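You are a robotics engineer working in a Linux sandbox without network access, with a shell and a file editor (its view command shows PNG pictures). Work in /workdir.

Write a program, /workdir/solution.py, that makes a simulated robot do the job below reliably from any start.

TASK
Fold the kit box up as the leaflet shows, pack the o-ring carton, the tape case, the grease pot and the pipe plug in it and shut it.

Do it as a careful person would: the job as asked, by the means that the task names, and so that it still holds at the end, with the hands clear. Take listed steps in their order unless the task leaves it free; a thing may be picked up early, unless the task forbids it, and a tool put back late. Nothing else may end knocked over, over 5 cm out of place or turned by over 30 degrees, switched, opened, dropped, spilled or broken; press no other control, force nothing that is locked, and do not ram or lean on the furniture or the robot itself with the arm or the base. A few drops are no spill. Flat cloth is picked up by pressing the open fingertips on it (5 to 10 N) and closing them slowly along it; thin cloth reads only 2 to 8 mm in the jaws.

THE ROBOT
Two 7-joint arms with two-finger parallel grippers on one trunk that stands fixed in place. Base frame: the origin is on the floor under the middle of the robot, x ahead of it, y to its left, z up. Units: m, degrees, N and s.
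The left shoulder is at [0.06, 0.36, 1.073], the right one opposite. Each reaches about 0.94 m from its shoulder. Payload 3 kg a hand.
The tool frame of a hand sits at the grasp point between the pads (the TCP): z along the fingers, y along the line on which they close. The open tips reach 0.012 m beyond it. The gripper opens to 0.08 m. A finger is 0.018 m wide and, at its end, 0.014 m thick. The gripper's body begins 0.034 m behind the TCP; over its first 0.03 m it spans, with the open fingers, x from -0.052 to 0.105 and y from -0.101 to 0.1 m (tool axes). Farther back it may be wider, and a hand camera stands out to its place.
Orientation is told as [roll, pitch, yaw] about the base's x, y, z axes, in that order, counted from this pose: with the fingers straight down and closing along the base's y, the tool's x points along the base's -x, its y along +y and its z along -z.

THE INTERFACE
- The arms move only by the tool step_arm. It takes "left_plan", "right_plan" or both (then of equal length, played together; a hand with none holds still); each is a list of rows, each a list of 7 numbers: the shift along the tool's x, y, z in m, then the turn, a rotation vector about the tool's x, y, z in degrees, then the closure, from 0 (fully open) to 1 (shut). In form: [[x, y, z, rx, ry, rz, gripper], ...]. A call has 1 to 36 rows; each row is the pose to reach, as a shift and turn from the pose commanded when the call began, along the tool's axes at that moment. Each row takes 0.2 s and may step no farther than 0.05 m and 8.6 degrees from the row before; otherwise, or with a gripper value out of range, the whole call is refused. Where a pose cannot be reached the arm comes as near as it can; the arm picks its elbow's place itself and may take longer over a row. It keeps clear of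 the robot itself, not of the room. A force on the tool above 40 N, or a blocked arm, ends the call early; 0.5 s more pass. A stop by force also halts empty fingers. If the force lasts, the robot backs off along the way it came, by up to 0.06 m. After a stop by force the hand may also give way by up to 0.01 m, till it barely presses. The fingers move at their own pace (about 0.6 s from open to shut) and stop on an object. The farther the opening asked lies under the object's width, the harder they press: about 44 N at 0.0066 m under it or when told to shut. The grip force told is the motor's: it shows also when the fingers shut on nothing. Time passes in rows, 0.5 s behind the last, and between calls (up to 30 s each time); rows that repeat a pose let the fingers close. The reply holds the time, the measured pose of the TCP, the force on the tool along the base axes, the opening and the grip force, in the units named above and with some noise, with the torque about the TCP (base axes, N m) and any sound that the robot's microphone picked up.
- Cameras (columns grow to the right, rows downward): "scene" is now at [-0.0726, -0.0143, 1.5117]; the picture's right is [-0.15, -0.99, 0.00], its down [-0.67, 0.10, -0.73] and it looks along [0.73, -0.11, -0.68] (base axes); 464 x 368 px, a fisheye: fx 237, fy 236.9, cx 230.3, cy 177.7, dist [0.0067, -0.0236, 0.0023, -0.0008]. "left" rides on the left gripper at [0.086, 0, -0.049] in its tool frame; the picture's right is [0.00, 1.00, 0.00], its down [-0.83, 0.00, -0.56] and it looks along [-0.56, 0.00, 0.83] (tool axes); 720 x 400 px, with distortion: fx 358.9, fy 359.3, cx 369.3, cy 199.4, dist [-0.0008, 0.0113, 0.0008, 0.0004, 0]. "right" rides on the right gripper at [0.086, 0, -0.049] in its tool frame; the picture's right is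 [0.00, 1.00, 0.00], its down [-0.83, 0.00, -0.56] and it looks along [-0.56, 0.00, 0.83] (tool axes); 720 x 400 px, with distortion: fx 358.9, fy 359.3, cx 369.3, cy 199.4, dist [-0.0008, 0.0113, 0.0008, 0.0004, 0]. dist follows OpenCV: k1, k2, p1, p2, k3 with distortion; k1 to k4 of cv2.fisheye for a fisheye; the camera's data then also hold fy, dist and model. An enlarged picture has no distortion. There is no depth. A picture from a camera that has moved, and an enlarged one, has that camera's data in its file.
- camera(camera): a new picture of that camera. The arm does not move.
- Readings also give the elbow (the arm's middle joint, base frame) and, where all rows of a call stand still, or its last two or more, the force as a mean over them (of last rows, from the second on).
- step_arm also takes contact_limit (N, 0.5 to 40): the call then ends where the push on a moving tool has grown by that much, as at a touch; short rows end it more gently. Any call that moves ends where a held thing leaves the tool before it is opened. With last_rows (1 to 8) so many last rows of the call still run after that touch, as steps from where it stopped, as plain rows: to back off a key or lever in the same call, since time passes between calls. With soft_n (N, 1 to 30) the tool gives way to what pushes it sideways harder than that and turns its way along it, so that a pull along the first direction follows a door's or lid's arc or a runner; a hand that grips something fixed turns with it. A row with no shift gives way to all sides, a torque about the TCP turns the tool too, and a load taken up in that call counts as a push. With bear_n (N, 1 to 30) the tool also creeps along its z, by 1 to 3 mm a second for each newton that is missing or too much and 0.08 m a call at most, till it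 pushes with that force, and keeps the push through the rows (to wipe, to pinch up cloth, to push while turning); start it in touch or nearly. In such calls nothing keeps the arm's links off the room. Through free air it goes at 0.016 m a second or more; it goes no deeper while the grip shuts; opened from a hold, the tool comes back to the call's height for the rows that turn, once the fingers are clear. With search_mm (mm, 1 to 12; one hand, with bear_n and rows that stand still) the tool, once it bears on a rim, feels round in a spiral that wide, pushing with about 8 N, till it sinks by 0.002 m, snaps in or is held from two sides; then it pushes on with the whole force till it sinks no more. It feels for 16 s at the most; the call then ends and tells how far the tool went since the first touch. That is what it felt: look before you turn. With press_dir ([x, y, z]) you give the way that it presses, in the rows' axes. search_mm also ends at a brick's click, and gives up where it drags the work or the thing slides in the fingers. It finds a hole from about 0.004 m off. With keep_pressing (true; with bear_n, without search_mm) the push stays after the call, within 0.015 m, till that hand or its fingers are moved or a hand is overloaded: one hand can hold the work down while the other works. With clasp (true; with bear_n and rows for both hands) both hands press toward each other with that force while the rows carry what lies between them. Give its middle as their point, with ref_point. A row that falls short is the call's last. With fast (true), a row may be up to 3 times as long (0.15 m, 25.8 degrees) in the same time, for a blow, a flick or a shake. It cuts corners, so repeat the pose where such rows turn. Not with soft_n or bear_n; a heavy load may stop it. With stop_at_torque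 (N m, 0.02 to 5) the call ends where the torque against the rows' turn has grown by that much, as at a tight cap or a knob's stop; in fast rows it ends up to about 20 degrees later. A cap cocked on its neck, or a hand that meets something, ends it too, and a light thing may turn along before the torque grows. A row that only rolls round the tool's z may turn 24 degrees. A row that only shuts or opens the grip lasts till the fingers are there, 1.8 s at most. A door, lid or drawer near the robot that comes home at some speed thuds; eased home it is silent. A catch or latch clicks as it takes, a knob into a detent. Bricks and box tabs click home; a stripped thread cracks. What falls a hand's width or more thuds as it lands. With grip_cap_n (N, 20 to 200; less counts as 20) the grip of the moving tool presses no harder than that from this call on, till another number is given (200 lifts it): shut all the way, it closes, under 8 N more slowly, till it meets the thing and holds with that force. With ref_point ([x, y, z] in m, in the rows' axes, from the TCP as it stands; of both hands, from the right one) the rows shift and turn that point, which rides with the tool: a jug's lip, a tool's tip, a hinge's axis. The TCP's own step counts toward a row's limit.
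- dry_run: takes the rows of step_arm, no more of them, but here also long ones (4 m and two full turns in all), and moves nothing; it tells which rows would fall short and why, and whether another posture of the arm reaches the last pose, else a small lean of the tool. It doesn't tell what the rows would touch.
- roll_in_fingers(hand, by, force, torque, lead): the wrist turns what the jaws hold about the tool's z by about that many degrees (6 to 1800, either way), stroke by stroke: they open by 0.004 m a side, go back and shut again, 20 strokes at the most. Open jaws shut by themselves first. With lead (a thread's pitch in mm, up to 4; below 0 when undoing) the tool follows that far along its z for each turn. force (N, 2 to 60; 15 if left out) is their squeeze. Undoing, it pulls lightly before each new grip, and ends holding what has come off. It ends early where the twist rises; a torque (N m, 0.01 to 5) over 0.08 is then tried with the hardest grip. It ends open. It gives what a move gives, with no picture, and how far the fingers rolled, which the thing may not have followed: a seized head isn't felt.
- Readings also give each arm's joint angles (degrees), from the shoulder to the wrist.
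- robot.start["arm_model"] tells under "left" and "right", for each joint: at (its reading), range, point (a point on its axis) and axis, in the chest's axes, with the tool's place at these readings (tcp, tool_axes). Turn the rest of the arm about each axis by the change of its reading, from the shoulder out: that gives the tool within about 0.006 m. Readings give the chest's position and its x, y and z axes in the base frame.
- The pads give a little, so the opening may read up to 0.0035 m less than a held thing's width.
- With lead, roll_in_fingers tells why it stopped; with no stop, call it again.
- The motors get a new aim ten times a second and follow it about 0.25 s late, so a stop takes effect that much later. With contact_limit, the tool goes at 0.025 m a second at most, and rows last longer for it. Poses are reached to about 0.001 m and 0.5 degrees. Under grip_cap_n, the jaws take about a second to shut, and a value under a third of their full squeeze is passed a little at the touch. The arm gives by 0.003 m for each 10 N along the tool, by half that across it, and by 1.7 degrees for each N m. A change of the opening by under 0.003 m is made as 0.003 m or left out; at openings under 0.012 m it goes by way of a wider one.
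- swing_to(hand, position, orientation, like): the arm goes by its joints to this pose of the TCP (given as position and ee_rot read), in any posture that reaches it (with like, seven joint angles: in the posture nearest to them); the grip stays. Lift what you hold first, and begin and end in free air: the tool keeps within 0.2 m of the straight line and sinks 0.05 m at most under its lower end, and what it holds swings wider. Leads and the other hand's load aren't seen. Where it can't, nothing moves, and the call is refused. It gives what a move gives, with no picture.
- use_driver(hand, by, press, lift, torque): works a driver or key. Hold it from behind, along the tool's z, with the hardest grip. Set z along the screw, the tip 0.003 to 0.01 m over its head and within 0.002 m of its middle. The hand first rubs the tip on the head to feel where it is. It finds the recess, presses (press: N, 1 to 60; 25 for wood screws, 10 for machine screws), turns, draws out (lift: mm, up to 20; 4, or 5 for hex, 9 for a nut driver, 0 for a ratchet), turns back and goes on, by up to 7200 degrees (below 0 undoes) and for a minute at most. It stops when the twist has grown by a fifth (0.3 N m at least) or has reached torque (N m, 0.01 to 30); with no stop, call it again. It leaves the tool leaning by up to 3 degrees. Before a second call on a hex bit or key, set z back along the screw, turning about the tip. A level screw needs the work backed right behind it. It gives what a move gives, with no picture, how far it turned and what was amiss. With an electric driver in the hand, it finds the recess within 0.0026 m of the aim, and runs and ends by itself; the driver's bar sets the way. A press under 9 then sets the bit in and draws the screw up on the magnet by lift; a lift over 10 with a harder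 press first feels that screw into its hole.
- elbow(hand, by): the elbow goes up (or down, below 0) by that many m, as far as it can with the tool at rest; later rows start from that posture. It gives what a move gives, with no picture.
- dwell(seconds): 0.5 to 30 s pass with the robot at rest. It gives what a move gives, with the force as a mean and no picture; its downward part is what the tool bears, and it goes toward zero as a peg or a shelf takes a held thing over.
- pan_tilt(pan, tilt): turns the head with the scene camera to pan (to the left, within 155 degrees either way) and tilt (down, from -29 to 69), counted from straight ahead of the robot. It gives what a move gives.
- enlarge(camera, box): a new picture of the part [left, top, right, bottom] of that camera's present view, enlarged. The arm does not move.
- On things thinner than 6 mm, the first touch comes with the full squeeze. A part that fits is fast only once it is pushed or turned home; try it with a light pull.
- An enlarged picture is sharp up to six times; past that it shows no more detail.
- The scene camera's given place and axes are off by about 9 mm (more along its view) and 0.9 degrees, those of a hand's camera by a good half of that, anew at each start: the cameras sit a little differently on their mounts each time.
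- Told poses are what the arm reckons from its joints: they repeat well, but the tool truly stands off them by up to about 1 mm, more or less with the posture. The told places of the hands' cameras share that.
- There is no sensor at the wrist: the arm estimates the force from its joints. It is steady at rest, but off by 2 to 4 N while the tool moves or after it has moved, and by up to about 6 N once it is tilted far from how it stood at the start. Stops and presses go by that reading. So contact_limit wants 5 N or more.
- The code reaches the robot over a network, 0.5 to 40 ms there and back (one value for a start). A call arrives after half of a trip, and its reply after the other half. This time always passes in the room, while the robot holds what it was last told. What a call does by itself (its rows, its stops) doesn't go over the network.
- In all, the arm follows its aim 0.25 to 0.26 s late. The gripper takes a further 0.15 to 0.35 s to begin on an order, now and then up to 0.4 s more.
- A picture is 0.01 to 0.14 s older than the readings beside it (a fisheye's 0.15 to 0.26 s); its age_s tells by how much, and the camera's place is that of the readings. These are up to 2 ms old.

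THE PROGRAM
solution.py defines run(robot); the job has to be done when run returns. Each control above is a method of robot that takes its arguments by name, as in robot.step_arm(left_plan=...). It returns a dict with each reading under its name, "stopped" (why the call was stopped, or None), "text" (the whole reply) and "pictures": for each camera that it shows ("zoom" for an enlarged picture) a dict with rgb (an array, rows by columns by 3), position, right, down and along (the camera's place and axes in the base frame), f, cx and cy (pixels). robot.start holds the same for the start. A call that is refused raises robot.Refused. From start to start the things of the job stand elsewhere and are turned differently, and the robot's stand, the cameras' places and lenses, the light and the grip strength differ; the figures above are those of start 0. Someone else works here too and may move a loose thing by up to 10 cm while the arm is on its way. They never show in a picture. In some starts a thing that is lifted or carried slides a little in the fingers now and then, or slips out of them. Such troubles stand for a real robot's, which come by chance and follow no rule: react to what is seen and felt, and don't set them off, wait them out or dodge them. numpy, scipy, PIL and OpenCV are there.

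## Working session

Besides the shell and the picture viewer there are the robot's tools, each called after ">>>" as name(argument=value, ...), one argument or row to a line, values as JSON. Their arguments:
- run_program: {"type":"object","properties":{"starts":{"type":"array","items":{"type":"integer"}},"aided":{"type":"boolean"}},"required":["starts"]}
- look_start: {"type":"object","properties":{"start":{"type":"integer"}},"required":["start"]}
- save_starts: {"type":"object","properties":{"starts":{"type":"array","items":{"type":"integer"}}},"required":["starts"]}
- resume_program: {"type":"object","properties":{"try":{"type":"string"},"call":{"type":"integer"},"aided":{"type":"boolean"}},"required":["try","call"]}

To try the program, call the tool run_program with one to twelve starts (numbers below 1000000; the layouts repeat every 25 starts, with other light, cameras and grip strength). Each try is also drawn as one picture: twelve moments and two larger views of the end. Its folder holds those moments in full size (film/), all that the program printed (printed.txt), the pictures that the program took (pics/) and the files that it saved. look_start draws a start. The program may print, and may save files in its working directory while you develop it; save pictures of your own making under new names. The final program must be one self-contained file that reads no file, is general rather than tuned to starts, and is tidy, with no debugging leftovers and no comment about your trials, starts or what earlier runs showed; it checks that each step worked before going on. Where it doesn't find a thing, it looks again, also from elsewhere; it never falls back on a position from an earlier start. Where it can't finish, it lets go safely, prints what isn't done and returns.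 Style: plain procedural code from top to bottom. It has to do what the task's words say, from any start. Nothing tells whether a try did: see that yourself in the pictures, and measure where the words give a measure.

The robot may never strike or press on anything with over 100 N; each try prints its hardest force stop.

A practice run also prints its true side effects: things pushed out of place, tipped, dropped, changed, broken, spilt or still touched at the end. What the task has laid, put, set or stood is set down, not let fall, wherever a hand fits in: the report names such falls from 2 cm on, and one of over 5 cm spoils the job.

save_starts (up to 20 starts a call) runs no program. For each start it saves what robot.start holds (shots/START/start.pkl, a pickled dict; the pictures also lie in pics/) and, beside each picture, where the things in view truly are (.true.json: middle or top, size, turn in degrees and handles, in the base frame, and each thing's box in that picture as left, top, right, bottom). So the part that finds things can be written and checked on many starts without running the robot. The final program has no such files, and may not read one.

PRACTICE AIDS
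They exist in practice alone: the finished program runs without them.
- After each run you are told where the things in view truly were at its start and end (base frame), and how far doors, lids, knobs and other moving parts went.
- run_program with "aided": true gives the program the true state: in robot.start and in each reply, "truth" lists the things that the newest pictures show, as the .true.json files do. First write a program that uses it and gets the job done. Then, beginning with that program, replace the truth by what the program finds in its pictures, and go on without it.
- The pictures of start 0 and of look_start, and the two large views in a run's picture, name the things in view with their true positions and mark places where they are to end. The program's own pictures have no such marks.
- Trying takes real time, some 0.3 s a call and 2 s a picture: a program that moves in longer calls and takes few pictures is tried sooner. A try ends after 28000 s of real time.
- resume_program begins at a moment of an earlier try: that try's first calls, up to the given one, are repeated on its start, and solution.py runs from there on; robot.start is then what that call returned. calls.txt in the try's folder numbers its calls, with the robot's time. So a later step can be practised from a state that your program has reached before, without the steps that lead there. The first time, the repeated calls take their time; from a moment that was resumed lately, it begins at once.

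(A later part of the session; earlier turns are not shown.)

```bash
cd /workdir && cat src/c_job.py
```

```text
# ---------------------------------------------------------------- getting the blank into place

def angle(name):
    return S["angles"].get(name, 0)


def home():
    """Where the box is worked on: along the table's edge, with the panels that are still to be raised on the table."""
    x, y, a = S["corner"]
    return np.append(turned((390 if angle("inner wall") > 45 else 330, 100), a) + (x, y), a)


def find_blank():
    """Find the blank and the tray roughly, turning the head if need be."""
    for pan in (None, -10, -35, 20):
        if pan is not None:
            call("pan_tilt", pan=pan, tilt=42)
        pictures = balance([photo(camera) for camera in ("scene", *HANDS)])
        S["frame"], score = search_box(pictures, {}, (550, 0), 300, range(-180, 180, 4))
        S["tray"] = find_tray(pictures[0])
        if score > 0.5 and S["tray"] is not None:
            return
    need(score > 0.5, "the blank was not found")


def bearing(place):
    """The direction from a place on the table to the right shoulder."""
    return np.degrees(np.arctan2(*(RIGHT_SHOULDER[:2] - place)[::-1])) % 360


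def viewing_pose(place):
    """Where the right hand's camera has a wide view of the table round a place."""
    yaw = bearing(place) - 25
    back = turned((1, 0), yaw)
    far = np.linalg.norm(place - RIGHT_SHOULDER[:2])
    place = place + turned((max(far - 850, 0), 0), bearing(place))
    return to_frame(pose(place + 30 * back, 190, yaw, np.interp(far, [620, 740], [0, 28]) * back))


def before_box(distance, v=0):
    return S["frame"][:2] + turned((distance, v), S["frame"][2])


def survey():
    """Look at the blank from four sides and at the table beyond it. That tells the blank's place, how the hands'
    cameras sit and where the table ends."""
    to("left", pose((-200, 0), 200, -90), 45)
    to("right", pose((80, 0), 200, 90), 45)
    go()
    pictures = [photo(hand) for hand in HANDS]
    to("left", pose((-200, 0), 100, 0), 45)
    to("right", viewing_pose(before_box(250, -40)), 45)
    go()
    beyond = photo("right")
    to("right", pose((40, 0), 100, 180), 45)
    go()
    pictures += [photo(hand) for hand in HANDS]
    balance(pictures + [beyond])
    guess = search_nearby(pictures[2:], {})
    S["frame"] = fit_box(pictures, guess, {}, HANDS, (14, 10, 6, 4, 3, 2, 2))[0]
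    if min(support([p], S["frame"], {}) for p in pictures) < 0.4:
        S["mount"].update({hand: np.zeros(6) for hand in HANDS})
        S["frame"] = guess
        raise Trouble("the views of the blank do not agree")
    corner, score = find_corner(pictures + [beyond], S["frame"])
    S["corner"] = corner if score > 25 else np.append(before_box(-330, -100), S["frame"][2])


def drag():
    """Slide the box to its working place under open fingertips: on the lid and, while the blank is flat, on the floor."""
    fingers = [("left", -200, 0)]
    if angle("right side") < 20:
        fingers.append(("right", 40, 180))
    for _ in range(6):
        goal = home()
        way, turn = turned(goal[:2] - S["frame"][:2], -S["frame"][2]), goal[2] - S["frame"][2]
        if np.hypot(*way) < 7 and abs(turn) < 2.5:
            return
        for hand, u, yaw in fingers:
            press(hand, pose((u, 0), 0, yaw), 9)
        sync()
        far = max(np.hypot(*turned((u, 0), turn) + way - (u, 0)) for u in (-200, 40))
        for hand, u, yaw in fingers:
            for part in np.linspace(0, 1.12, int(far / 8) + 3):
                to(hand, pose(turned((u, 0), turn * part) + way * part, -0.5, yaw + turn * part))
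            stay(hand)
            shift(hand, w=12, step=6)
            shift(hand, w=100)
        go()
        S["frame"] = S["frame"] + 0.9 * (goal - S["frame"])
        look()
    need(apart(S["frame"], home()) < 35, "the box does not slide")


def slide_home():
    """Plan to take the box to its working place with the right hand, which pinches a wall."""
    grip = at("right")
    S["frame"] = home()
    to("right", grip, 15)
    stay("right")


def approach(left, right):
    """Hover over these goals and look, till the box stays where it is. Hands that work close together turn first."""
    between = np.linalg.norm(left[:2] - right[:2])
    if between < 200:
        away = np.pad((left - right)[:2] * 35 / between, (0, 5))
        over("left", left + away)
        over("right", right - away)
        sync()
    for _ in range(4):
        over("left", left)
        over("right", right)
        go()
        moved = look()
        need(angle("back wall") > 10 or apart(S["frame"], home()) < 45, "the box is out of place")
        if moved < 8:
            return
    raise Trouble("the box keeps moving")


# ---------------------------------------------------------------- side walls, wings and flap

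def job(holder, hold, crease, out, length, pry_yaw, bite=7.5, yaw=90, lean=8, last=170):
    """How a flat panel is raised: one hand holds the card down, the other works at the panel's edge."""
    return SimpleNamespace(holder=holder, hold=hold, hand=HANDS[holder == "left"], crease=np.array(crease),
                           out=np.array(out), length=length, pry_yaw=pry_yaw, bite=bite, yaw=yaw, lean=lean, last=last)


FOLDS = {
    "right side": job("right", pose((26, -42), 0, 90, (0, -10), 60), (-26, 86.5), (0, 1), 47.8, 0, lean=22),
    "left side": job("left", pose((-26, 40), 0, -90, (0, 20), 60), (32, -86.5), (0, -1), 47.8, 180),
    "right wing": job("right", pose((-175, -50), 0, 90, (0, -10), 50), (-230, 82), (0, 1), 40, 0, yaw=-90, lean=15, last=174),
    "left wing": job("left", pose((-228, 45), 0, -90, (0, 18), 40), (-183, -82), (0, -1), 40, 180, last=174),
    "flap": job("right", pose((-148, -54), 0, 90, (0, -5), 80), (-267.5, 40), (-1, 0), 40, -90, bite=10),
}


def pry_pose(fold, x, w):
    """The open hand with the lower corner of its outer pad at x, w from the crease."""
    return pose(fold.crease + fold.out * (x - 40), w + 1.6, fold.pry_yaw, fold.out * 2.3)


def ramp_pose(fold, a, back=0):
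    """The narrow side of the shut fingers behind a panel that stands at the angle a."""
    depth = np.interp(a, [40, 90], [9, 12])
    along = max(a, 90 - fold.lean)
    x = fold.length * cos(a) + 1.5 * sin(a) - depth * cos(along)
    w = 1.5 + fold.length * sin(a) - 1.5 * cos(a) - depth * sin(along)
    if a < 90:
        w = max(w, 1 + 18 * sin(fold.lean))
    return pose(fold.crease + fold.out * (x + 9 * cos(fold.lean) + back), w - 9 * sin(fold.lean), fold.yaw,
                fold.out * fold.lean, 0)


def hover(fold):
    goals = {fold.holder: fold.hold, fold.hand: pry_pose(fold, fold.length + 6, 0)}
    approach(goals["left"], goals["right"])


def hold_down(fold, newton):
    press(fold.holder, fold.hold, 19)
    stay(fold.holder, 2)
    go()
    force = S["reply"][fold.holder + "_contact_force"][2]
    need(force > 6, "the holding hand feels no card")
    shift(fold.holder, w=at(fold.holder)[2] - np.clip((newton - force) / 2.5, 0, 5), step=2)


def pry(fold):
    """Plan to raise a flat panel's edge off the table with the outer pad, in two strokes."""
    hand, length, bite = fold.hand, fold.length, fold.bite
    for x, w, step in ((length + 6, 10, 35), (length + 6, -0.7, 4), (length - bite, -0.4, 4)):
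        to(hand, pry_pose(fold, x, w), step)
    stay(hand)
    for a in np.linspace(5, 26, 5):
        to(hand, pry_pose(fold, (length - bite) * cos(a), 0.7 + (length - bite) * sin(a)), 6)
    stay(hand)
    for x, w, step in ((length - 2, 9, 7), (length + 6, 4, 7), (length + 6, -0.2, 6), (length - bite + 1.5, 0.1, 4)):
        to(hand, pry_pose(fold, x, w), step)
    stay(hand)
    for a in np.linspace(12, 62, 8):
        squeeze = np.interp(a, [25, 55], [bite - 1.5, 1])
        to(hand, pry_pose(fold, length * cos(a) - squeeze, length * (sin(a) - sin(6)) - np.interp(a, [30, 60], [0, 3])), 8)
    stay(hand, 2)


def fold_over(fold):
    """Plan to fold a raised panel far past upright and to keep it there a while, so that it springs back to upright."""
    hand = fold.hand
    over(hand, ramp_pose(fold, 22, 10), 60)
    to(hand, ramp_pose(fold, 22, 10), 30)
    to(hand, ramp_pose(fold, 22), 7)
    for a in [*np.linspace(31, 130, 12), *np.linspace(130, fold.last, 9)[1:]]:
        to(hand, ramp_pose(fold, a))
    stay(hand, 15)
    for a in np.linspace(fold.last, 95, 5)[1:]:
        to(hand, ramp_pose(fold, a))
    shift(hand, fold.out * 22, w=45, step=15)
    shift(hand, w=85)


def fold_panel(name):
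    """Stand a side wall or a wing of the lid upright."""
    fold = FOLDS[name]
    ears = [other for other in PANELS if PANELS[other][0] == name]
    rest, least = (87, 66) if ears else (94, 86)
    S["watched"] = [(name, 0, 120)] + [(ear, -44, 10) for ear in ears]
    hover(fold)
    if angle(name) >= least:
        return
    hold_down(fold, 23)
    if angle(name) < 22:
        pry(fold)
        to(fold.hand, pry_pose(fold, fold.length * cos(40), fold.length * sin(40) - 8), 10)
        to(fold.hand, pry_pose(fold, fold.length + 6, 14), 10)
    fold_over(fold)
    sync()
    shift(fold.holder, w=85)
    S["angles"].update({name: rest}, **{ear: -29 for ear in ears})
    go()
    look()
    need(angle(name) >= least, f"the {name} does not stand")


def flap_pose(a):
    """The left hand's outer pad behind the flap when that stands at the angle a."""
    x, w = turned((40, -1.5), a) - turned((np.interp(a, [60, 90], [8, 11]), 0), max(a, 90))
    return pry_pose(FOLDS["flap"], x, w + 1.5)


def fold_flap():
    """Raise the lid's flap to a little short of upright, so that it will bear on the front wall from inside."""
    fold = FOLDS["flap"]
    S["watched"] = [("flap", 0, 120)]
    hover(fold)
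    if angle("flap") >= 56:
        return
    hold_down(fold, 27)
    pry(fold)
    S["angles"]["flap"] = 50
    go()
    look(["left"])
    need(angle("flap") > 25, "the flap did not come off the table")
    for a in np.linspace(72, 153, 10):
        to("left", flap_pose(a))
    stay("left", 6)
    for a in np.linspace(153, 72, 5)[1:]:
        to("left", flap_pose(a))
    shift("left", w=85)
    sync()
    shift("right", w=85)
    S["angles"]["flap"] = 78
    go()
    look()
    need(angle("flap") >= 56, "the flap does not stand")


# ---------------------------------------------------------------- ears

EARS = {"left front ear": (1, -1), "right front ear": (1, 1), "right back ear": (-1, 1), "left back ear": (-1, -1)}


def ear_pose(ear, a, back=0):
    """The right hand's outer finger behind an ear that stands at the angle a."""
    su, sv = EARS[ear]
    along, normal = np.array([su * cos(a), -sv * sin(a)]), np.array([su * sin(a), sv * cos(a)])
    clear = 1.5 + 9 * abs(normal[0]) + 7 * abs(normal[1]) + back
    u, v = (73.2 * su, 86.5 * sv) + np.interp(a, [60, 120], [42, 36]) * along + clear * normal
    return pose((u, v - sv * 25), np.interp(a, [60, 115], [9, 28]), 180, gap=36)


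def fold_ears():
    """Sweep each ear in, well past its place, while the left hand holds the lid down."""
    S["watched"] = [("left side", 60, 100), ("right side", 60, 100)] + [(ear, -44, 130) for ear in EARS]
    hold = pose((-235, 0), 0, 0)
    approach(hold, ear_pose("left front ear", -36, 8))
    press("left", hold, 19)
    sync()
    for ear in [ear for ear in EARS if angle(ear) < 66]:
        over("right", ear_pose(ear, -36, 8), 72)
        to("right", ear_pose(ear, -36, 8), 25)
        for a in np.linspace(-36, 170, 14):
            to("right", ear_pose(ear, a), 14)
        stay("right", 6)
        for a in (140, 110, 80):
            to("right", pose(ear_pose(ear, a, 4), 28, 180, gap=36), 30)
        shift("right", w=72, step=30)
        S["angles"][ear] = 86
    # The ears have pulled the side walls outward: nudge the left one back. The right one is pinched later.
    over("right", pose((20, -90), 0, 180, gap=36), 72)
    shift("right", w=30, step=25)
    shift("right", (0, 22), step=8)
    stay("right", 3)
    shift("right", (0, -16), step=8)
    shift("right", w=72, step=30)
    sync()
    shift("left", w=85)
    to("right", pose((70, 0), 120, 180))
    go()
    call("elbow", hand="right", by=0.3)
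    look()
    need(min(angle(ear) for ear in EARS) >= 66, "an ear is not folded in")


# ---------------------------------------------------------------- front wall

def across_pose(x, w, lean, gap):
    """The right hand across the front wall, with the outer corner of its inner finger at x, w."""
    half = gap / 2 + 14
    return pose((x + half * cos(lean), -45), w - half * sin(lean), 90, (lean, 0), gap)


def raising_pose(a):
    """The shut right hand behind the far end of the front wall's three strips when they stand at the angle a."""
    lean = np.interp(a, [60, 90], [15, 0])
    x, w = (76.5, 1.5) + turned((103, -1.5), a) - turned((np.interp(a, [20, 50, 90], [16, 14, 11]), 0), max(a, 90 - lean))
    return across_pose(x, w, lean, 0)


def rolling_pose(a):
    """The right hand's inner finger on the inner wall when that is rolled over by a from upright."""
    x, w = (76.5, 1.5) + turned((48, 0), np.interp(a, [40, 70], [91, 87])) + turned((1.5, 46), a)
    return across_pose(x, w, 0, 36)


def pitching_pose(a, gap=0):
    """The left hand on the right side wall when the box is pitched by a about its back crease."""
    x, w = turned((41.5, 24), a)
    return pose((x - 76.5, 86.5), w, 0, (-10 - a, 0), gap)


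def raise_front_wall():
    """The left hand pinches a side wall and pitches the box, so that the right one gets under the front wall's end."""
    waiting = across_pose(190, 18, 15, 0)
    around = pitching_pose(0, 44) + (0, 4, 0, 0, 0, 0, 0)
    approach(around, waiting)
    to("left", around, 25)
    to("right", waiting, 25)
    stay("left")
    to("left", pitching_pose(0))
    stay("left", 4)
    to("left", pitching_pose(8), turn=3)
    stay("left")
    go()
    need(opening("left") > 1.5, "the side wall is not in the fingers")
    to("right", raising_pose(21), 6)
    sync()
    to("left", pitching_pose(0), turn=3)
    for a in (23, 25, 28, *np.linspace(35, 90, 9)):
        to("right", raising_pose(a))
    S["angles"].update({"front wall": 85, "right side": 89, "left front ear": 89, "right front ear": 89})
    go()
    S["angles"] = judge([photo(hand) for hand in HANDS], S["frame"])[2]
    need(angle("front wall") > 60, "the front wall did not come up")


def roll_front_wall():
    """Roll the inner wall over the ears till the right hand's fingers stand on either side of the double wall."""
    to("right", rolling_pose(24))
    stay("right", 3)
    for a in np.linspace(24, 88, 7)[1:]:
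        to("right", rolling_pose(a))
    stay("right")
    for a in np.linspace(8, 45, 5):
        x, w = (72, 50) + turned((-25, 1.5), a)
        to("right", across_pose(x - 14, w, 0, 36))
    shift("right", w=7.5, step=5)
    stay("right")
    go()
    shift("left", gap=44)
    stay("left", 3)
    shift("left", w=90)
    to("left", pose((-150, 70), 100, 0))
    sync()


def seat_tabs():
    """Pinch the double wall shut and bear down on it till both tabs have clicked into the floor."""
< truncated lines 380-460 >
...ngle("lid")
    lean = np.clip(start + angle("flap") - 90, -5, 30)
    to("left", flap_grip(start, lean, 44), 25)
    stay("left")
    to("left", flap_grip(start, lean))
    stay("left", 6)
    go()
    need(min(opening(hand) for hand in HANDS) > 1.5, "the flap or the side wall is not in the fingers")
    for total in np.linspace(start, 88, 14)[1:]:
        swing_lid(total, np.clip(0.7 * total - 5, lean, 30))
    stay("left", 10)
    S["angles"].update({"back wall": 38, "lid": 6, "flap": 70})
    go()
    need(opening("left") > 1.5, "the flap slipped out of the fingers")
    for total in np.linspace(88, 45, 8)[1:]:
        swing_lid(total, np.interp(total, [45, 88], [20, 30]))
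    to("left", flap_grip(45, 20, 40))
    stay("left", 4)
    to("left", flap_grip(45, 20, 40, 62), 20)


def get_behind_lid():
    """Plan to take the left hand round the open lid's end and under it."""
    if at("left")[2] > 100:
        to("left", pose((-285, -110), 195, 0))
        to("left", pose((-285, -110), 20, 0, (-5, 0)), 35)


def fold_back_wall():
    """While the right hand holds a side wall, the left one lifts the lid and then pushes the back wall upright."""
    S["watched"] = [("back wall", 0, 100), ("lid", 0, 100)]
    start = angle("back wall") + angle("lid")
    approach(flap_grip(start, -5, 44, 85), wall_grip(36))
    to("right", wall_grip(36), 25)
    stay("right")
    to("right", wall_grip(0))
    stay("right", 6)
    if apart(S["frame"], home()) > 35:
        slide_home()
        sync()
    if angle("back wall") + angle("lid") < 30:
        lift_lid()
    get_behind_lid()
    for total in np.linspace(30, 90, 9):
        lean, below = np.interp(total, [30, 70], [8, 18]), np.interp(total, [30, 90], [78, 100])
        x, w = lid_point(total * 0.9, total)
        x += (below - 33 * sin(lean)) * sin(lean) / cos(lean) - 33 * cos(lean)
        to("left", pose((x, -110), w - below, 0, (-lean, 0)), 22)
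    for wall in (80, 86, 92):
        to("left", lid_pose(wall, np.interp(wall, [74, 92], [92, 120]), 42), 12)
    stay("left", 10)
    to("left", lid_pose(50, 80, 45, 8), 10)
    shift("left", (-90, 0), step=25)
    sync()
    shift("right", gap=30)
    stay("right", 3)
    shift("right", (8, 0), 90, step=25)
    to("right", pose((70, 0), 120, 180))
    S["angles"].update({"back wall": 41, "lid": 11, "flap": 68})
    go()
    look()
    need(angle("back wall") + angle("lid") > 30, "the back wall fell flat again")
    S["watched"] = []


def closing_pose(total):
    return lid_pose(90, total, np.interp(total, [120, 160], [42, 85]))


def shut():
    """The left hand swings the lid over while the right one backs the box and then tucks the flap in."""
    to("right", pose((70, 0), 120, 180))
    get_behind_lid()
    go()
    look(["right"])
    S["watched"] = [("back wall", 30, 100), ("lid", 0, 100)]
    to("left", lid_pose(50, 80, 45, 8), 20)
    for u, w, step in ((100, 70, 25), (100, 38, 25), (88, 38, 5)):
        to("right", pose((u, -110), w, 180, (20, 0)), step)
    sync()
    for wall in np.linspace(50, 92, 7)[1:]:
        to("left", lid_pose(wall, np.interp(wall, [42, 92], [90, 120]), 40))
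    for total in np.linspace(125, 160, 8):
        to("left", closing_pose(total), 8)
    go()
    to("right", pose((125, -110), 38, 180, (20, 0)), 15)
    to("right", pose((125, 10), 57, 180, (8, 0)), 30)
    to("right", pose((76, 10), 57, 180, (8, 0)), 7)
    stay("right")
    sync()
    to("left", closing_pose(169), 3)
    stay("left", 2)
    go()
    to("right", pose((112, 10), 65, 180, (8, 0)), 12)
    sync()
    to("left", closing_pose(184), 3)
    stay("left", 20)
    go()
    shift("left", w=60, step=3)
    shift("left", w=100, step=20)
    to("left", pose((-170, 0), 130, 0))
    sync()
    to("right", pose((130, 0), 100, 180))
    S["angles"].update({"back wall": 87, "lid": 91, "flap": 88})
    go()
    look()
    need(angle("back wall") + angle("lid") >= 174, "the lid sprang open")


# ---------------------------------------------------------------- packing

def stretch(p):
    """How far the right wrist lies from its shoulder in a pose of the base frame."""
    tcp, axes = tool(p)
    x, y, z = (RIGHT_SHOULDER - 1000 * tcp) @ axes
    return np.hypot(np.hypot(x, y) - 88, z + 210)


def grip_pose(place, yaw, gap):
    """The right hand round a thing, in the base frame, leaning back as far as the arm's reach asks for."""
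    back = turned((1, 0), yaw)
    poses = [pose(place - 6.5 * sin(lean) * back, 11 + 6 * sin(lean), yaw, lean * back, gap) for lean in range(45)]
    return min(poses, key=lambda p: max(stretch(p), 702))


def outside(places):
    """How far places lie outside the middle line of the box's walls; below 0 within it."""
    u, v = turned(places - S["frame"][:2], -S["frame"][2]).T
    return np.maximum(abs(u + 2) - 74.5, abs(v) - 86.5)


def hindrance(p, name):
    """How near (mm under a margin) the low parts of the hand come to the other things and the box's walls."""
    tcp, axes = tool(p)
    parts = [(x, side * (p[6] / 2 + thick), z) for x in (-9, 9) for side in (-1, 1) for thick, z in ((14, 12), (14, -6), (24, -26))]
    parts += [(x, y, z) for x, z in ((-52, -34), (-38, -34), (-52, -50)) for y in (-15, 0, 15)]
    parts = 1000 * tcp + parts @ axes.T
    low, middling = (parts[parts[:, 2] < TABLE + height, :2] for height in (31, 53))
    margins = [thing.size[0] / 2 + 6 - np.linalg.norm(low - thing.place, axis=1).min()
               for other, thing in S["things"].items() if other != name]
    margins.append(6 - np.min(outside(middling) * np.sign(outside(p[:2]))))
    return np.maximum(margins, 0).sum()


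def plan_grip(name):
    """The best way to take a thing: the hand's pose (base frame), and the thing's size between the jaws and across."""
    thing = S["things"][name]
    length, width = thing.size[:2]
    easiest = bearing(thing.place) - 8 if outside(thing.place) > 0 else S["frame"][2] + 180
    ways = [(easiest + off, 0, width, length) for off in range(-48, 21, 4)]
    if length > width:
        ways = [(easiest + (thing.turn + quarter + askew - easiest + 152) % 180 - 152, abs(askew) + quarter / 15, *sizes)
                for quarter, sizes in ((0, (width, length)), (90, (length, width))) for askew in range(-24, 25, 8)]
    plans = []
    for yaw, awkward, between, across in ways:
        for tight in (0, 12):
            p = grip_pose(thing.place, yaw, min(between + (32 if thing.roll else 22) + awkward - tight, 80))
            cost = awkward + tight + 10 * max(stretch(p) - 704, 0) + 5 * hindrance(p, name)
            cost += (abs(yaw - easiest) + np.hypot(*p[4:6])) / 5 + 100 * (yaw < easiest - 68)
            plans.append((cost, p, between, across))
    return min(plans, key=lambda plan: plan[0])[1:]


def spot(picture, name, near, radius, tumbled=False):
    """Note where a picture shows a thing; tells whether it does. In the box the walls may hide some of it."""
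    fit, place, turn, roll = find_thing(picture, name, near, radius, tumbled)
    if fit < 0.5 or fit < 0.68 and outside(place) > 0:
        return False
    if fit < 0.85 and any(np.linalg.norm(place - S["things"][other].place) < 24 for other in S["packed"]):
        return False
    S["things"][name] = SimpleNamespace(place=place, turn=turn, roll=roll, size=thing_size(name, roll))
    return True


def seen_in_box(name):
    """Look into the box; tells whether the thing lies in it."""
    over("right", pose((20, 0), 150, 180))
    go()
    return spot(photo("right"), name, S["frame"][:2], 110, S["attempt"] > 0) and outside(S["things"][name].place) < 0


def seek(name):
    """Look for a thing where it was last seen or on the tray, then round about, toward the box and in it."""
    first = before_box(280) if S["tray"] is None else S["tray"]
    if name in S["things"]:
        first = S["things"].pop(name).place
    if outside(first) < 0 and seen_in_box(name):
        return
    around = [first + turned((110, 0), a) for a in range(0, 360, 90)]
    for place in [first, *around, before_box(140), before_box(280), before_box(60, 160)]:
        over("right", viewing_pose(place))
        go()
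        picture = photo("right")
        for other in THINGS:
            if other not in S["packed"]:
                spot(picture, other, place, 220, other == name and S["attempt"] > 0)
        if name in S["things"]:
            return
    need(seen_in_box(name), f"the {name} was not found")


def aim_at(name):
    """Hover over a thing and look, till it stays where it is; gives the plan to take it."""
    for _ in range(4):
        grip = plan_grip(name)[0]
        over("right", to_frame(grip + (*grip[4:6], 70, 0, 0, 0, 0)))
        go()
        place = S["things"][name].place
        if not spot(photo("right"), name, place, 130, S["attempt"] > 0):
            seek(name)
        elif np.linalg.norm(S["things"][name].place - place) < 8:
            return plan_grip(name)
    raise Trouble(f"the {name} keeps moving")


def pick(name, grip, between):
    """Feel down round a thing and close on it gently."""
    to("right", to_frame(grip + (*grip[4:6] * 0.7, 50, 0, 0, 0, 0)), 20)
    to("right", to_frame(grip + (*grip[4:6] * 0.3, S["things"][name].size[2] + 2, 0, 0, 0, 0)), 20)
    go()
    to("right", to_frame(grip), 5)
    play(contact_limit=12)
    need(measured("right")[2] < grip[2] + 5, f"the fingers do not get round the {name}")
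    shift("right", gap=0)
    stay("right", 8)
    go(grip_cap_n=20)
    need(abs(opening("right") - between) < 6, f"the {name} is not in the fingers")
    S["taken_at"] = grip


def hanging_pose(uv, height, grip, across, tilt):
    """The upright hand with the thing tilted by tilt and its low edge this high over where it lies at uv in the box."""
    held = np.array([-across / 2, grip[2] + 6.5 * cos(np.hypot(*grip[4:6])) - 3.5])
    u, w = turned(held, -tilt) + (across / 2, 3 - 6.5 + height)
    return pose(np.add(uv, (u, 0)), w, 180, gap=0)


def carry(name, between):
    """Run the planned rows with a thing in the right hand; if it is lost on the way, note where."""
    ran = play()
    if abs(opening("right") - between) > 6:
        S["things"][name].place = measured("right")[:2]
        raise Trouble(f"the {name} slipped out of the fingers")
    need(ran, f"the way of the {name} is blocked")


def move_in(name, grip, between, across):
    """Carry a thing low to the box, over the front wall and down to its place. Taken with a leaning hand it hangs
    tilted, and comes level as it is set down."""
    u, v = THINGS[name][3]
    tilt = np.hypot(*grip[4:6])
    hang = (grip, across, tilt)
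    shift("right", w=grip[2] + 32, step=15)
    if outside(grip[:2]) > 0:
        if outside(grip[:2]) > 100:
            to("right", hanging_pose((140 + across / 2, v), 32, *hang))
        else:
            shift("right", w=grip[2] + 62, step=15)
        to("right", hanging_pose((100 + across / 2, v), 60, *hang), 25)
        carry(name, between)
        look()
        to("right", hanging_pose((max(u, 52 - across), v), 60, *hang), 25)
    to("right", hanging_pose((u, v), 32, *hang), 20)
    to("right", hanging_pose((u, v), 10, *hang), 12)
    carry(name, between)
    for a in np.linspace(tilt, 0, 2 + int(tilt / 8)):
        to("right", hanging_pose((u, v), -2, grip, across, a), 3)
    play(contact_limit=10 + tilt / 3)
    S["taken_at"] = None
    shift("right", gap=between + 8)
    stay("right", 4)
    shift("right", w=90, step=25)
    go(grip_cap_n=200)


def pack(name):
    """Put a thing in its place in the box. One that has fallen in stays where the fingers cannot get round it."""
    if S["attempt"] or name not in S["things"]:
        seek(name)
    grip, between, across = aim_at(name)
    if outside(grip[:2]) > 0 or hindrance(grip, name) < 8 and S["attempt"] < 3:
        pick(name, grip, between)
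        move_in(name, grip, between, across)
    need(seen_in_box(name), f"the {name} is not in the box")
    S["packed"].append(name)


# ---------------------------------------------------------------- the job

def let_go():
    """Put back what is carried, open both hands a little and take them up."""
    S["queue"] = {hand: [] for hand in HANDS}
    if S["taken_at"] is not None and opening("right") > 20:
        place = to_frame(np.append(S["taken_at"][:6], 0))
        over("right", place, 90)
        shift("right", w=place[2] + 15, step=20)
        play()
        to("right", place, 3)
        play(contact_limit=10)
    S["taken_at"] = None
    for hand in HANDS:
        shift(hand, gap=min(opening(hand) + 14, 80))
        stay(hand, 4)
        shift(hand, w=max(at(hand)[2], 100), step=15)
    play(grip_cap_n=200)


def take_stock():
    """Look the box over from high above, and bring it back if it has left its working place."""
    for hand in HANDS:
        shift(hand, w=210)
    sync()
    shift("left", (min(-200 - at("left")[0], 0), 0))
    shift("right", (max(70 - at("right")[0], 0), 0))
    sync()
    to("left", pose((-200, 0), 210, 0))
    to("right", pose((70, 0), 210, 180))
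    go()
    call("elbow", hand="right", by=0.3)
    look()
    if angle("back wall") + angle("lid") < 10 and apart(S["frame"], home()) > 25:
        drag()


def persist(step, *arguments):
    """Try a step up to four times, letting go and looking the box over after each failure."""
    for attempt in range(4):
        S["attempt"] = attempt
        try:
            if attempt and S["corner"] is not None:
                take_stock()
            return step(*arguments)
        except (Trouble, ValueError) as trouble:
            complaint = str(trouble)
            let_go()
    raise Trouble(complaint)


STEPS = [
    ("find the blank", find_blank),
    ("measure its place", survey),
    ("slide it into reach", drag),
    ("fold up the right side wall", fold_panel, "right side"),
    ("fold up the left side wall", fold_panel, "left side"),
    ("fold in the ears", fold_ears),
    ("roll the front wall over them", fold_front_wall),
    ("fold up the lid's right wing", fold_panel, "right wing"),
    ("fold up the lid's left wing", fold_panel, "left wing"),
    ("fold up the lid's flap", fold_flap),
    ("fold up the back wall", fold_back_wall),
    *[("pack the " + name, pack, name) for name in THINGS],
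    ("shut the lid", shut),
]


def run(robot):
    cameras = ("scene", *HANDS)
    S.update(robot=robot, reply=robot.start, queue={hand: [] for hand in HANDS}, frame=np.zeros(3), angles={}, watched=[],
             mount={c: np.zeros(6) for c in cameras}, white={c: np.ones(3) for c in cameras},
             corner=None, tray=None, clicks=0, things={}, packed=[], taken_at=None)
    S["aim"] = {hand: measured(hand) for hand in HANDS}
    for k, (_, step, *arguments) in enumerate(STEPS):
        try:
            persist(step, *arguments)
        except Trouble as trouble:
            print(f"Stopped, since {trouble}. Not done: {'; '.join(later[0] for later in STEPS[k:])}.")
            return
    print("The box is folded, packed and shut.")
```

```bash
cd /workdir && sed -n 376,464p src/c_job.py; sed -n 183,196p src/b_see.py; cat mk3.sh mk4.sh lg.sh plan.py x2.py dev2.py
```

```text
def seat_tabs():
    """Pinch the double wall shut and bear down on it till both tabs have clicked into the floor."""
    for attempt in range(7):
        to("right", pose((72.7, -45), 9.7, 90, gap=0))
        stay("right", 9)
        go()
        if opening("right") > 10.5 and attempt < 4:
            shift("right", gap=opening("right") + 5)
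            stay("right", 4)
            continue
        stay("right", 2)
        shift("right", w=-6.5, step=2.5)
        stay("right", 7)
        go(grip_cap_n=20)
        shift("right", w=2, step=5)
        shift("right", gap=14)
        stay("right", 4)
        shift("right", w=-5.5, step=2.5)
        stay("right", 2)
        go(grip_cap_n=200)
        if S["clicks"] >= 2:
            return
        depth = measured("right")[2]
        shift("right", w=9.7, step=5)
    need(depth < 6.2, "the tabs do not go into their slots")


def fold_front_wall():
    """Raise the front wall, roll it over and seat it; then slide the box forward, so that the lid lies on the table."""
    S["watched"] = [("front wall", 0, 100)]
    if angle("inner wall") < 45:
        raise_front_wall()
        roll_front_wall()
        seat_tabs()
        S["angles"].update({"front wall": 90, "wall top": 90, "inner wall": 90})
        shift("right", gap=30)
        stay("right", 3)
        shift("right", w=25, step=15)
        shift("right", gap=0)
        stay("right", 5)
        slide_home()
        shift("right", gap=36)
        stay("right", 3)
        shift("right", w=85)
        go()
    look(["right"])
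    need(angle("front wall") > 80, "the front wall sprang open")


# ---------------------------------------------------------------- back wall and lid

def lid_point(wall, total, radius=143):
    """Where a point of the lid's middle plane is when the back wall stands at wall and the lid at total from flat."""
    return np.array([-76.5 - 48 * cos(wall) - radius * cos(total), 1.5 + 48 * sin(wall) + radius * sin(total)])


def lid_pose(wall, total, radius, back=0):
    """The open left hand with the corner of one finger on the outside of the lid."""
    x, w = lid_point(wall, total, radius) - (1.5 * sin(total) + back, 1.5 * cos(total))
    return pose((x - 9 * cos(18), -110), w - 9 * sin(18), 0, (-18, 0))


def flap_grip(total, lean, gap=0, out=20):
    """The left hand on the flap when the lid stands at total from flat."""
    x, w = lid_point(total - min(total / 4, 7), total) + out * np.array([sin(lean), cos(lean)])
    return pose((x, 40), w, -90, (lean, 0), gap)


def wall_grip(gap):
    return pose((45, -86.5), 26, 180, (23, 0), gap)


def swing_lid(total, lean):
    """Plan one step of the lid's swing; the box slides back under a high lid to keep the arms apart."""
    slide = np.array([np.interp(total, [45, 88], [0, -60]), 0, 0, 0, 0, 0, 0])
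    to("left", flap_grip(total, lean) + slide)
    to("right", wall_grip(0) + slide)
    sync()


def lift_lid():
    """Swing the lid upright by its flap, which starts the crease of the back wall."""
    start = angle("back wall") + angle("lid")
    lean = np.clip(start + angle("flap") - 90, -5, 30)
    to("left", flap_grip(start, lean, 44), 25)
    stay("left")
    to("left", flap_grip(start, lean))
        start = (eye - origin) @ turn
        for ends, anywhere in ((points - outward, False), (beyond, True))[:1 + outline]:
            ends = (ends - origin) @ turn
            through = start + (ends - start) * (start[2] / (start[2] - ends[:, 2:] + 1e-9))
            seen &= ~((anywhere | (start[2] * ends[:, 2] < 0)) & (OWNER[chosen] != k) & within(panel[3], through))
    return chosen[seen], pixels[seen], (normals * np.sign(across)[:, None])[seen], scale[seen]


def edge_drop(picture, pixels, normals, offsets):
    """How fully (0 to 1) and how steeply the card's colour ends at these offsets (px) from edge points."""
    places = pixels[:, None] + offsets[..., None] * normals[:, None]
    deep, inner, near, outer = (sample(picture["brown"], places + step * normals[:, None]) for step in (-4.5, -3, -1.2, 1.2))
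    on_card = sample(picture["card"], places - 3 * normals[:, None]) > 0.5
    return np.nan_to_num((near - outer) / (np.fmax.reduce([deep, inner, near]) + 3) * on_card), np.nan_to_num(near - outer)
#!/bin/bash
# mk3.sh final | dev [extra.py|-] [stop] [run step]
python3 - "$@" <<'PY'
import sys,json,glob
a=sys.argv[1:]; src=''.join(open(f).read() for f in sorted(glob.glob('/workdir/src/*.py')))
if a[0]=='dev':
    res=None
    if len(a)>4:
        res=[d for d in map(json.loads,open(f'runs/{a[3]}/states.txt')) if d['k']==int(a[4])][0]; print('resume at call',res['n'])
    src+=f'\nRESUME={res!r}\nSTOP={int(a[2]) if len(a)>2 else 99}\n'+open('dev2.py').read()+(open(a[1]).read() if len(a)>1 and a[1]!='-' else '')
open('/workdir/solution.py','w').write(src)
PY
python3 -m py_compile /workdir/solution.py
#!/bin/bash
# mk4.sh [stop] [run step]: dev build with the faults of plan.py
python3 -c "open('x2b.py','w').write(open('x2.py').read().replace('__PLAN__',open('plan.py').read()))"; ./mk3.sh dev x2b.py "${@:-99}"
#!/bin/bash
# lg.sh run [grep-pattern]
for d in runs/$1*; do echo "== $d"; sed -E 's/ q\[[^]]*\]//g' $d/log.txt | grep -E "${2:-.}" | cut -c1-${3:-170}; done
{
0:{(3,'fold_panel',0):(0.22,None),'o-ring carton':(20,10,72),(15,'shut',2):(0,'skip'),(15,'shut',3):(0,'skip')},
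1:{(4,'fold_panel',0):(0.55,None),'tape case':(72,-28,74),(15,'shut',2):(0,None)},
2:{(5,'fold_ears',0):(0.4,None),'grease pot':(60,37,72)},
3:{(6,'raise_front_wall',1):(0.3,'left'),'pipe plug':(70,-39,72)},
4:{(6,'raise_front_wall',1):(0.95,None),'o-ring carton':(80,27,72)},
5:{(6,'roll_front_wall',0):(0.45,None),'pipe plug':(180,-20,42)},
6:{(6,'fold_front_wall',0):(0.72,'right'),'grease pot':(0,37,60),(7,'fold_panel',0):(0.6,None)},
7:{(9,'fold_flap',1):(0.4,None),'tape case':(180,-20,42),('push',13):(-40,50,10)},
8:{(10,'lift_lid',1):(0.35,'left'),'pipe plug':(45,-39,70)},
9:{(10,'lift_lid',1):(0.9,'left'),('push',5):(20,60,15),('push',15):(-50,40,-12)},
12:{(10,'fold_back_wall',0):(0.62,None),('push',8):(-30,50,-12),'grease pot':(85,37,72)},
14:{(6,'seat_tabs',0):(0.2,None),('push',3):(40,50,15),'tape case':(20,-28,72)},
}

# ---- practice only: faults of my own making, to try the recoveries
import sys
LAY={0:(645,-37,68),1:(565,-74,28),2:(641,7,54),3:(546,-146,71),4:(643,-54,45),5:(543,-96,56),6:(605,-89,50),7:(549,-148,50),8:(641,16,26),9:(640,-38,38),10:(612,-35,46),11:(638,1,72),12:(611,-109,44),13:(643,-31,42),14:(666,-31,74),15:(621,-54,53),16:(643,10,68),17:(648,25,58),18:(628,-22,37),19:(618,33,25),20:(622,48,62),21:(631,-63,33),22:(541,-153,44),23:(614,39,30),24:(610,13,54)}
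PLAN=__PLAN__
F={}; CNT={}
_run3=run
def run(robot):
    if not RESUME:
        k=[t for t in robot.start['truth'] if t['name']=='kit box'][0]; me=np.array([k['centre'][0]*1000,k['centre'][1]*1000,k['yaw']])
        lay=min(LAY,key=lambda l:np.linalg.norm(me-LAY[l])); F.update(PLAN.get(lay,{})); log('layout',lay,F)
    else: F.update(PLAN.get('resume',{}))
    _run3(robot)
_p3=persist
def persist(step,*a):
    k=[s[1:] for s in STEPS].index((step,*a)); D['k']=k; CNT.clear()
    if ('push',k) in F:
        way=np.array(F.pop(('push',k)),float); log('FAULT push',way); take_stock(); old=S['frame'].copy()
        if k<=10:
            press('left',pose((-150,0),0,0),10); to('left',pose((-150+way[0],way[1]),-1,way[2]),8,3); shift('left',w=12,step=6); shift('left',w=100)
        else:
            over('right',wall_grip(36)); to('right',wall_grip(36),25); stay('right'); to('right',wall_grip(0)); stay('right',6)
            g=at('right'); S['frame']=old+(*turned(way[:2],old[2]),way[2]); to('right',g,15); shift('right',gap=30); stay('right',3); shift('right',w=100); S['frame']=old
        _go()
    return _p3(step,*a)
_go=go
def go(**o):
    f=sys._getframe(1).f_code.co_name; CNT[f]=CNT.get(f,-1)+1; key=(D['k'],f,CNT[f])
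    if key in F:
        part,hand=F.pop(key); log('FAULT',key,part,hand); sync(); n=int(len(S['queue']['left'])*part)
        S['queue']={h:q[:n] for h,q in S['queue'].items()}
        if hand=='skip': return
        if hand: shift(hand,gap=20); stay(hand,4)
        _go(**o); raise Trouble('injected')
    _go(**o)
_carry=carry
def carry(name,between):
    if name in F:
        p=F[name]
        if p[0]>125 or at('right')[0]<60:
            F.pop(name); log('FAULT drop',name,p)
            S['queue']['right']=S['queue']['right'][:3] if p[0]>125 else []
            to('right',pose(p[:2],p[2],180,gap=0)); play(); shift('right',gap=between+9); stay('right',3); shift('right',w=p[2]+25); shift('right',gap=0); stay('right',5)
    return _carry(name,between)


# ======== development wrapper (not part of the solution)
import json, time, pickle, base64, traceback
np.set_printoptions(precision=1,suppress=True,linewidth=200)
LOG=open('log.txt','w'); D={'n':0,'T':{},'shown':{},'data':[],'pics':[]}
def log(*a): print(*a,file=LOG); LOG.flush()
def short(n): return ''.join(w[0] for w in n.split()).upper() if ' ' in n else n
def fmt(v): return '['+' '.join(f'{x:.0f}' if abs(x)>30 else f'{x:.1f}' for x in v)+']'
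def true_frame():
    T=D['T']; 
    if 'kit box' not in T: return None
    k=T['kit box']; return np.array([k['centre'][0]*1000,k['centre'][1]*1000,k['yaw']-90])
_call=call
def call(name,**kw):
    D['n']+=1
    try: r=_call(name,**kw)
    except Trouble as e: log('   REFUSED',D['n'],str(e)[:200]); raise
    for t in r.get('truth',[]): D['T'][t['name'].replace('kit box ','').replace('lid wing','wing').replace('lid flap','flap')]=t
    if name=='step_arm':
        s=f"#{D['n']} t={r['t']:.0f}"
        for h in HANDS:
            if h+'_plan' in kw:
                m=to_frame(measured(h,0)); F=np.append(turned(r[h+'_contact_force'][:2],-S['frame'][2]),r[h+'_contact_force'][2])
                s+=f" {h[0].upper()}{fmt(m[:3])} F[{F[0]:.0f} {F[1]:.0f} {F[2]:.0f}] g{m[6]:.1f} q{np.round(r[h+'_joint angles']).astype(int).tolist()}"
        A={n:t['now'] for n,t in D['T'].items() if 'now' in t}
        s+=' | '+' '.join(f"{short(n)}={a:.0f}" for n,a in sorted(A.items()) if abs(a-D['shown'].get(n,0))>1.5)
        D['shown'].update({n:a for n,a in A.items() if abs(a-D['shown'].get(n,0))>1.5})
        t=true_frame()
        if t is not None: s+=f" box{fmt([*turned(t[:2]-S['frame'][:2],-S['frame'][2]),t[2]-S['frame'][2]])}"
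        log(s)
        for l in r['text'].split('\n'):
            if not l.startswith(('t:','left_','right_','chest','head','left joints allow','right joints allow','stop')): log('   !',l[:230])
        if r['stopped']: log('   STOP',str(r['stopped'])[:160])
    if name=='camera':
        p=dict(r['pictures'][kw['camera']],camera=kw['camera']); p['rgb']=cv2.imencode('.png',p['rgb'])[1]
        D['data'].append(dict(n=D['n'],picture=p,truth=dict(D['T']),state=pickle.loads(dump())))
    return r
def dump(): return pickle.dumps({k:v for k,v in S.items() if k not in('robot','reply')})
_judge=judge
def judge(pictures,guess):
    D['scan']=[]; o=_judge(pictures,guess); t=true_frame()
    log(f"   look@{D['n']} moved",fmt([*turned(o[0][:2]-S['frame'][:2],-S['frame'][2]),o[0][2]-S['frame'][2]]),f'sup {o[1]:.2f}',*D['scan'],'' if t is None else 'err '+fmt(o[0]-t),'' if S['corner'] is None else f'home {apart(o[0],home()):.0f}'); return o
_scan=scan_angle
def scan_angle(pictures,frame,angles,name,low,high):
    a,s=_scan(pictures,frame,angles,name,low,high); D['scan'].append(f"{short(name)}={a}({s:.1f})"); return a,s
_corner=find_corner
def find_corner(pictures,frame):
    c,s=_corner(pictures,frame); t=true_frame(); log('   corner',fmt(c),round(s),'sup',fmt([10*support([p],frame,{}) for p in pictures]),'' if t is None else 'err '+fmt(frame-t)); return c,s
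_thing=find_thing
def find_thing(picture,name,near,radius,tumbled):
    o=_thing(picture,name,near,radius,tumbled); t=D['T'].get(name)
    log(f"   thing@{D['n']} {name} {o[0]:.2f}",'' if o[1] is None else fmt(turned(o[1]-S['frame'][:2],-S['frame'][2]))+f' {o[2]} r{o[3]}'+('' if t is None else ' err '+fmt(o[1]-np.array(t['centre'][:2])*1000)+f" z{t['centre'][2]*1000-760:.0f} tilt{t['tilt']}")); return o
_plan=plan_grip
def plan_grip(name):
    o=_plan(name); log('   grip',fmt(o[0]),o[1:],f'lean {np.hypot(*o[0][4:6]):.0f} stretch {stretch(o[0]):.0f} hind {hindrance(o[0],name):.0f}'); return o
_let_go=let_go
def let_go():
    import sys; log('TROUBLE',D['n'],sys.exc_info()[1]); _let_go()
_persist=persist
def persist(step,*a):
    k=[s[1:] for s in STEPS].index((step,*a))
    if RESUME and not D.get('resumed'):
        S.update(pickle.loads(base64.b64decode(RESUME['S']))); D['n']=RESUME['n']; D['resumed']=1
    if RESUME and k<RESUME['k'] or k>STOP: return
    with open('states.txt','a') as f: f.write(json.dumps(dict(k=k,n=D['n'],S=base64.b64encode(dump()).decode()))+'\n')
    log(f'== {k} @{D["n"]}',STEPS[k][0])
    try: return _persist(step,*a)
    finally: pickle.dump(D['data'],open('data.pkl','wb'))
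_run=run
def run(robot):
    t0=time.time()
    try: _run(robot)
    except Exception: log(traceback.format_exc()); raise
    log('real',round(time.time()-t0))
```

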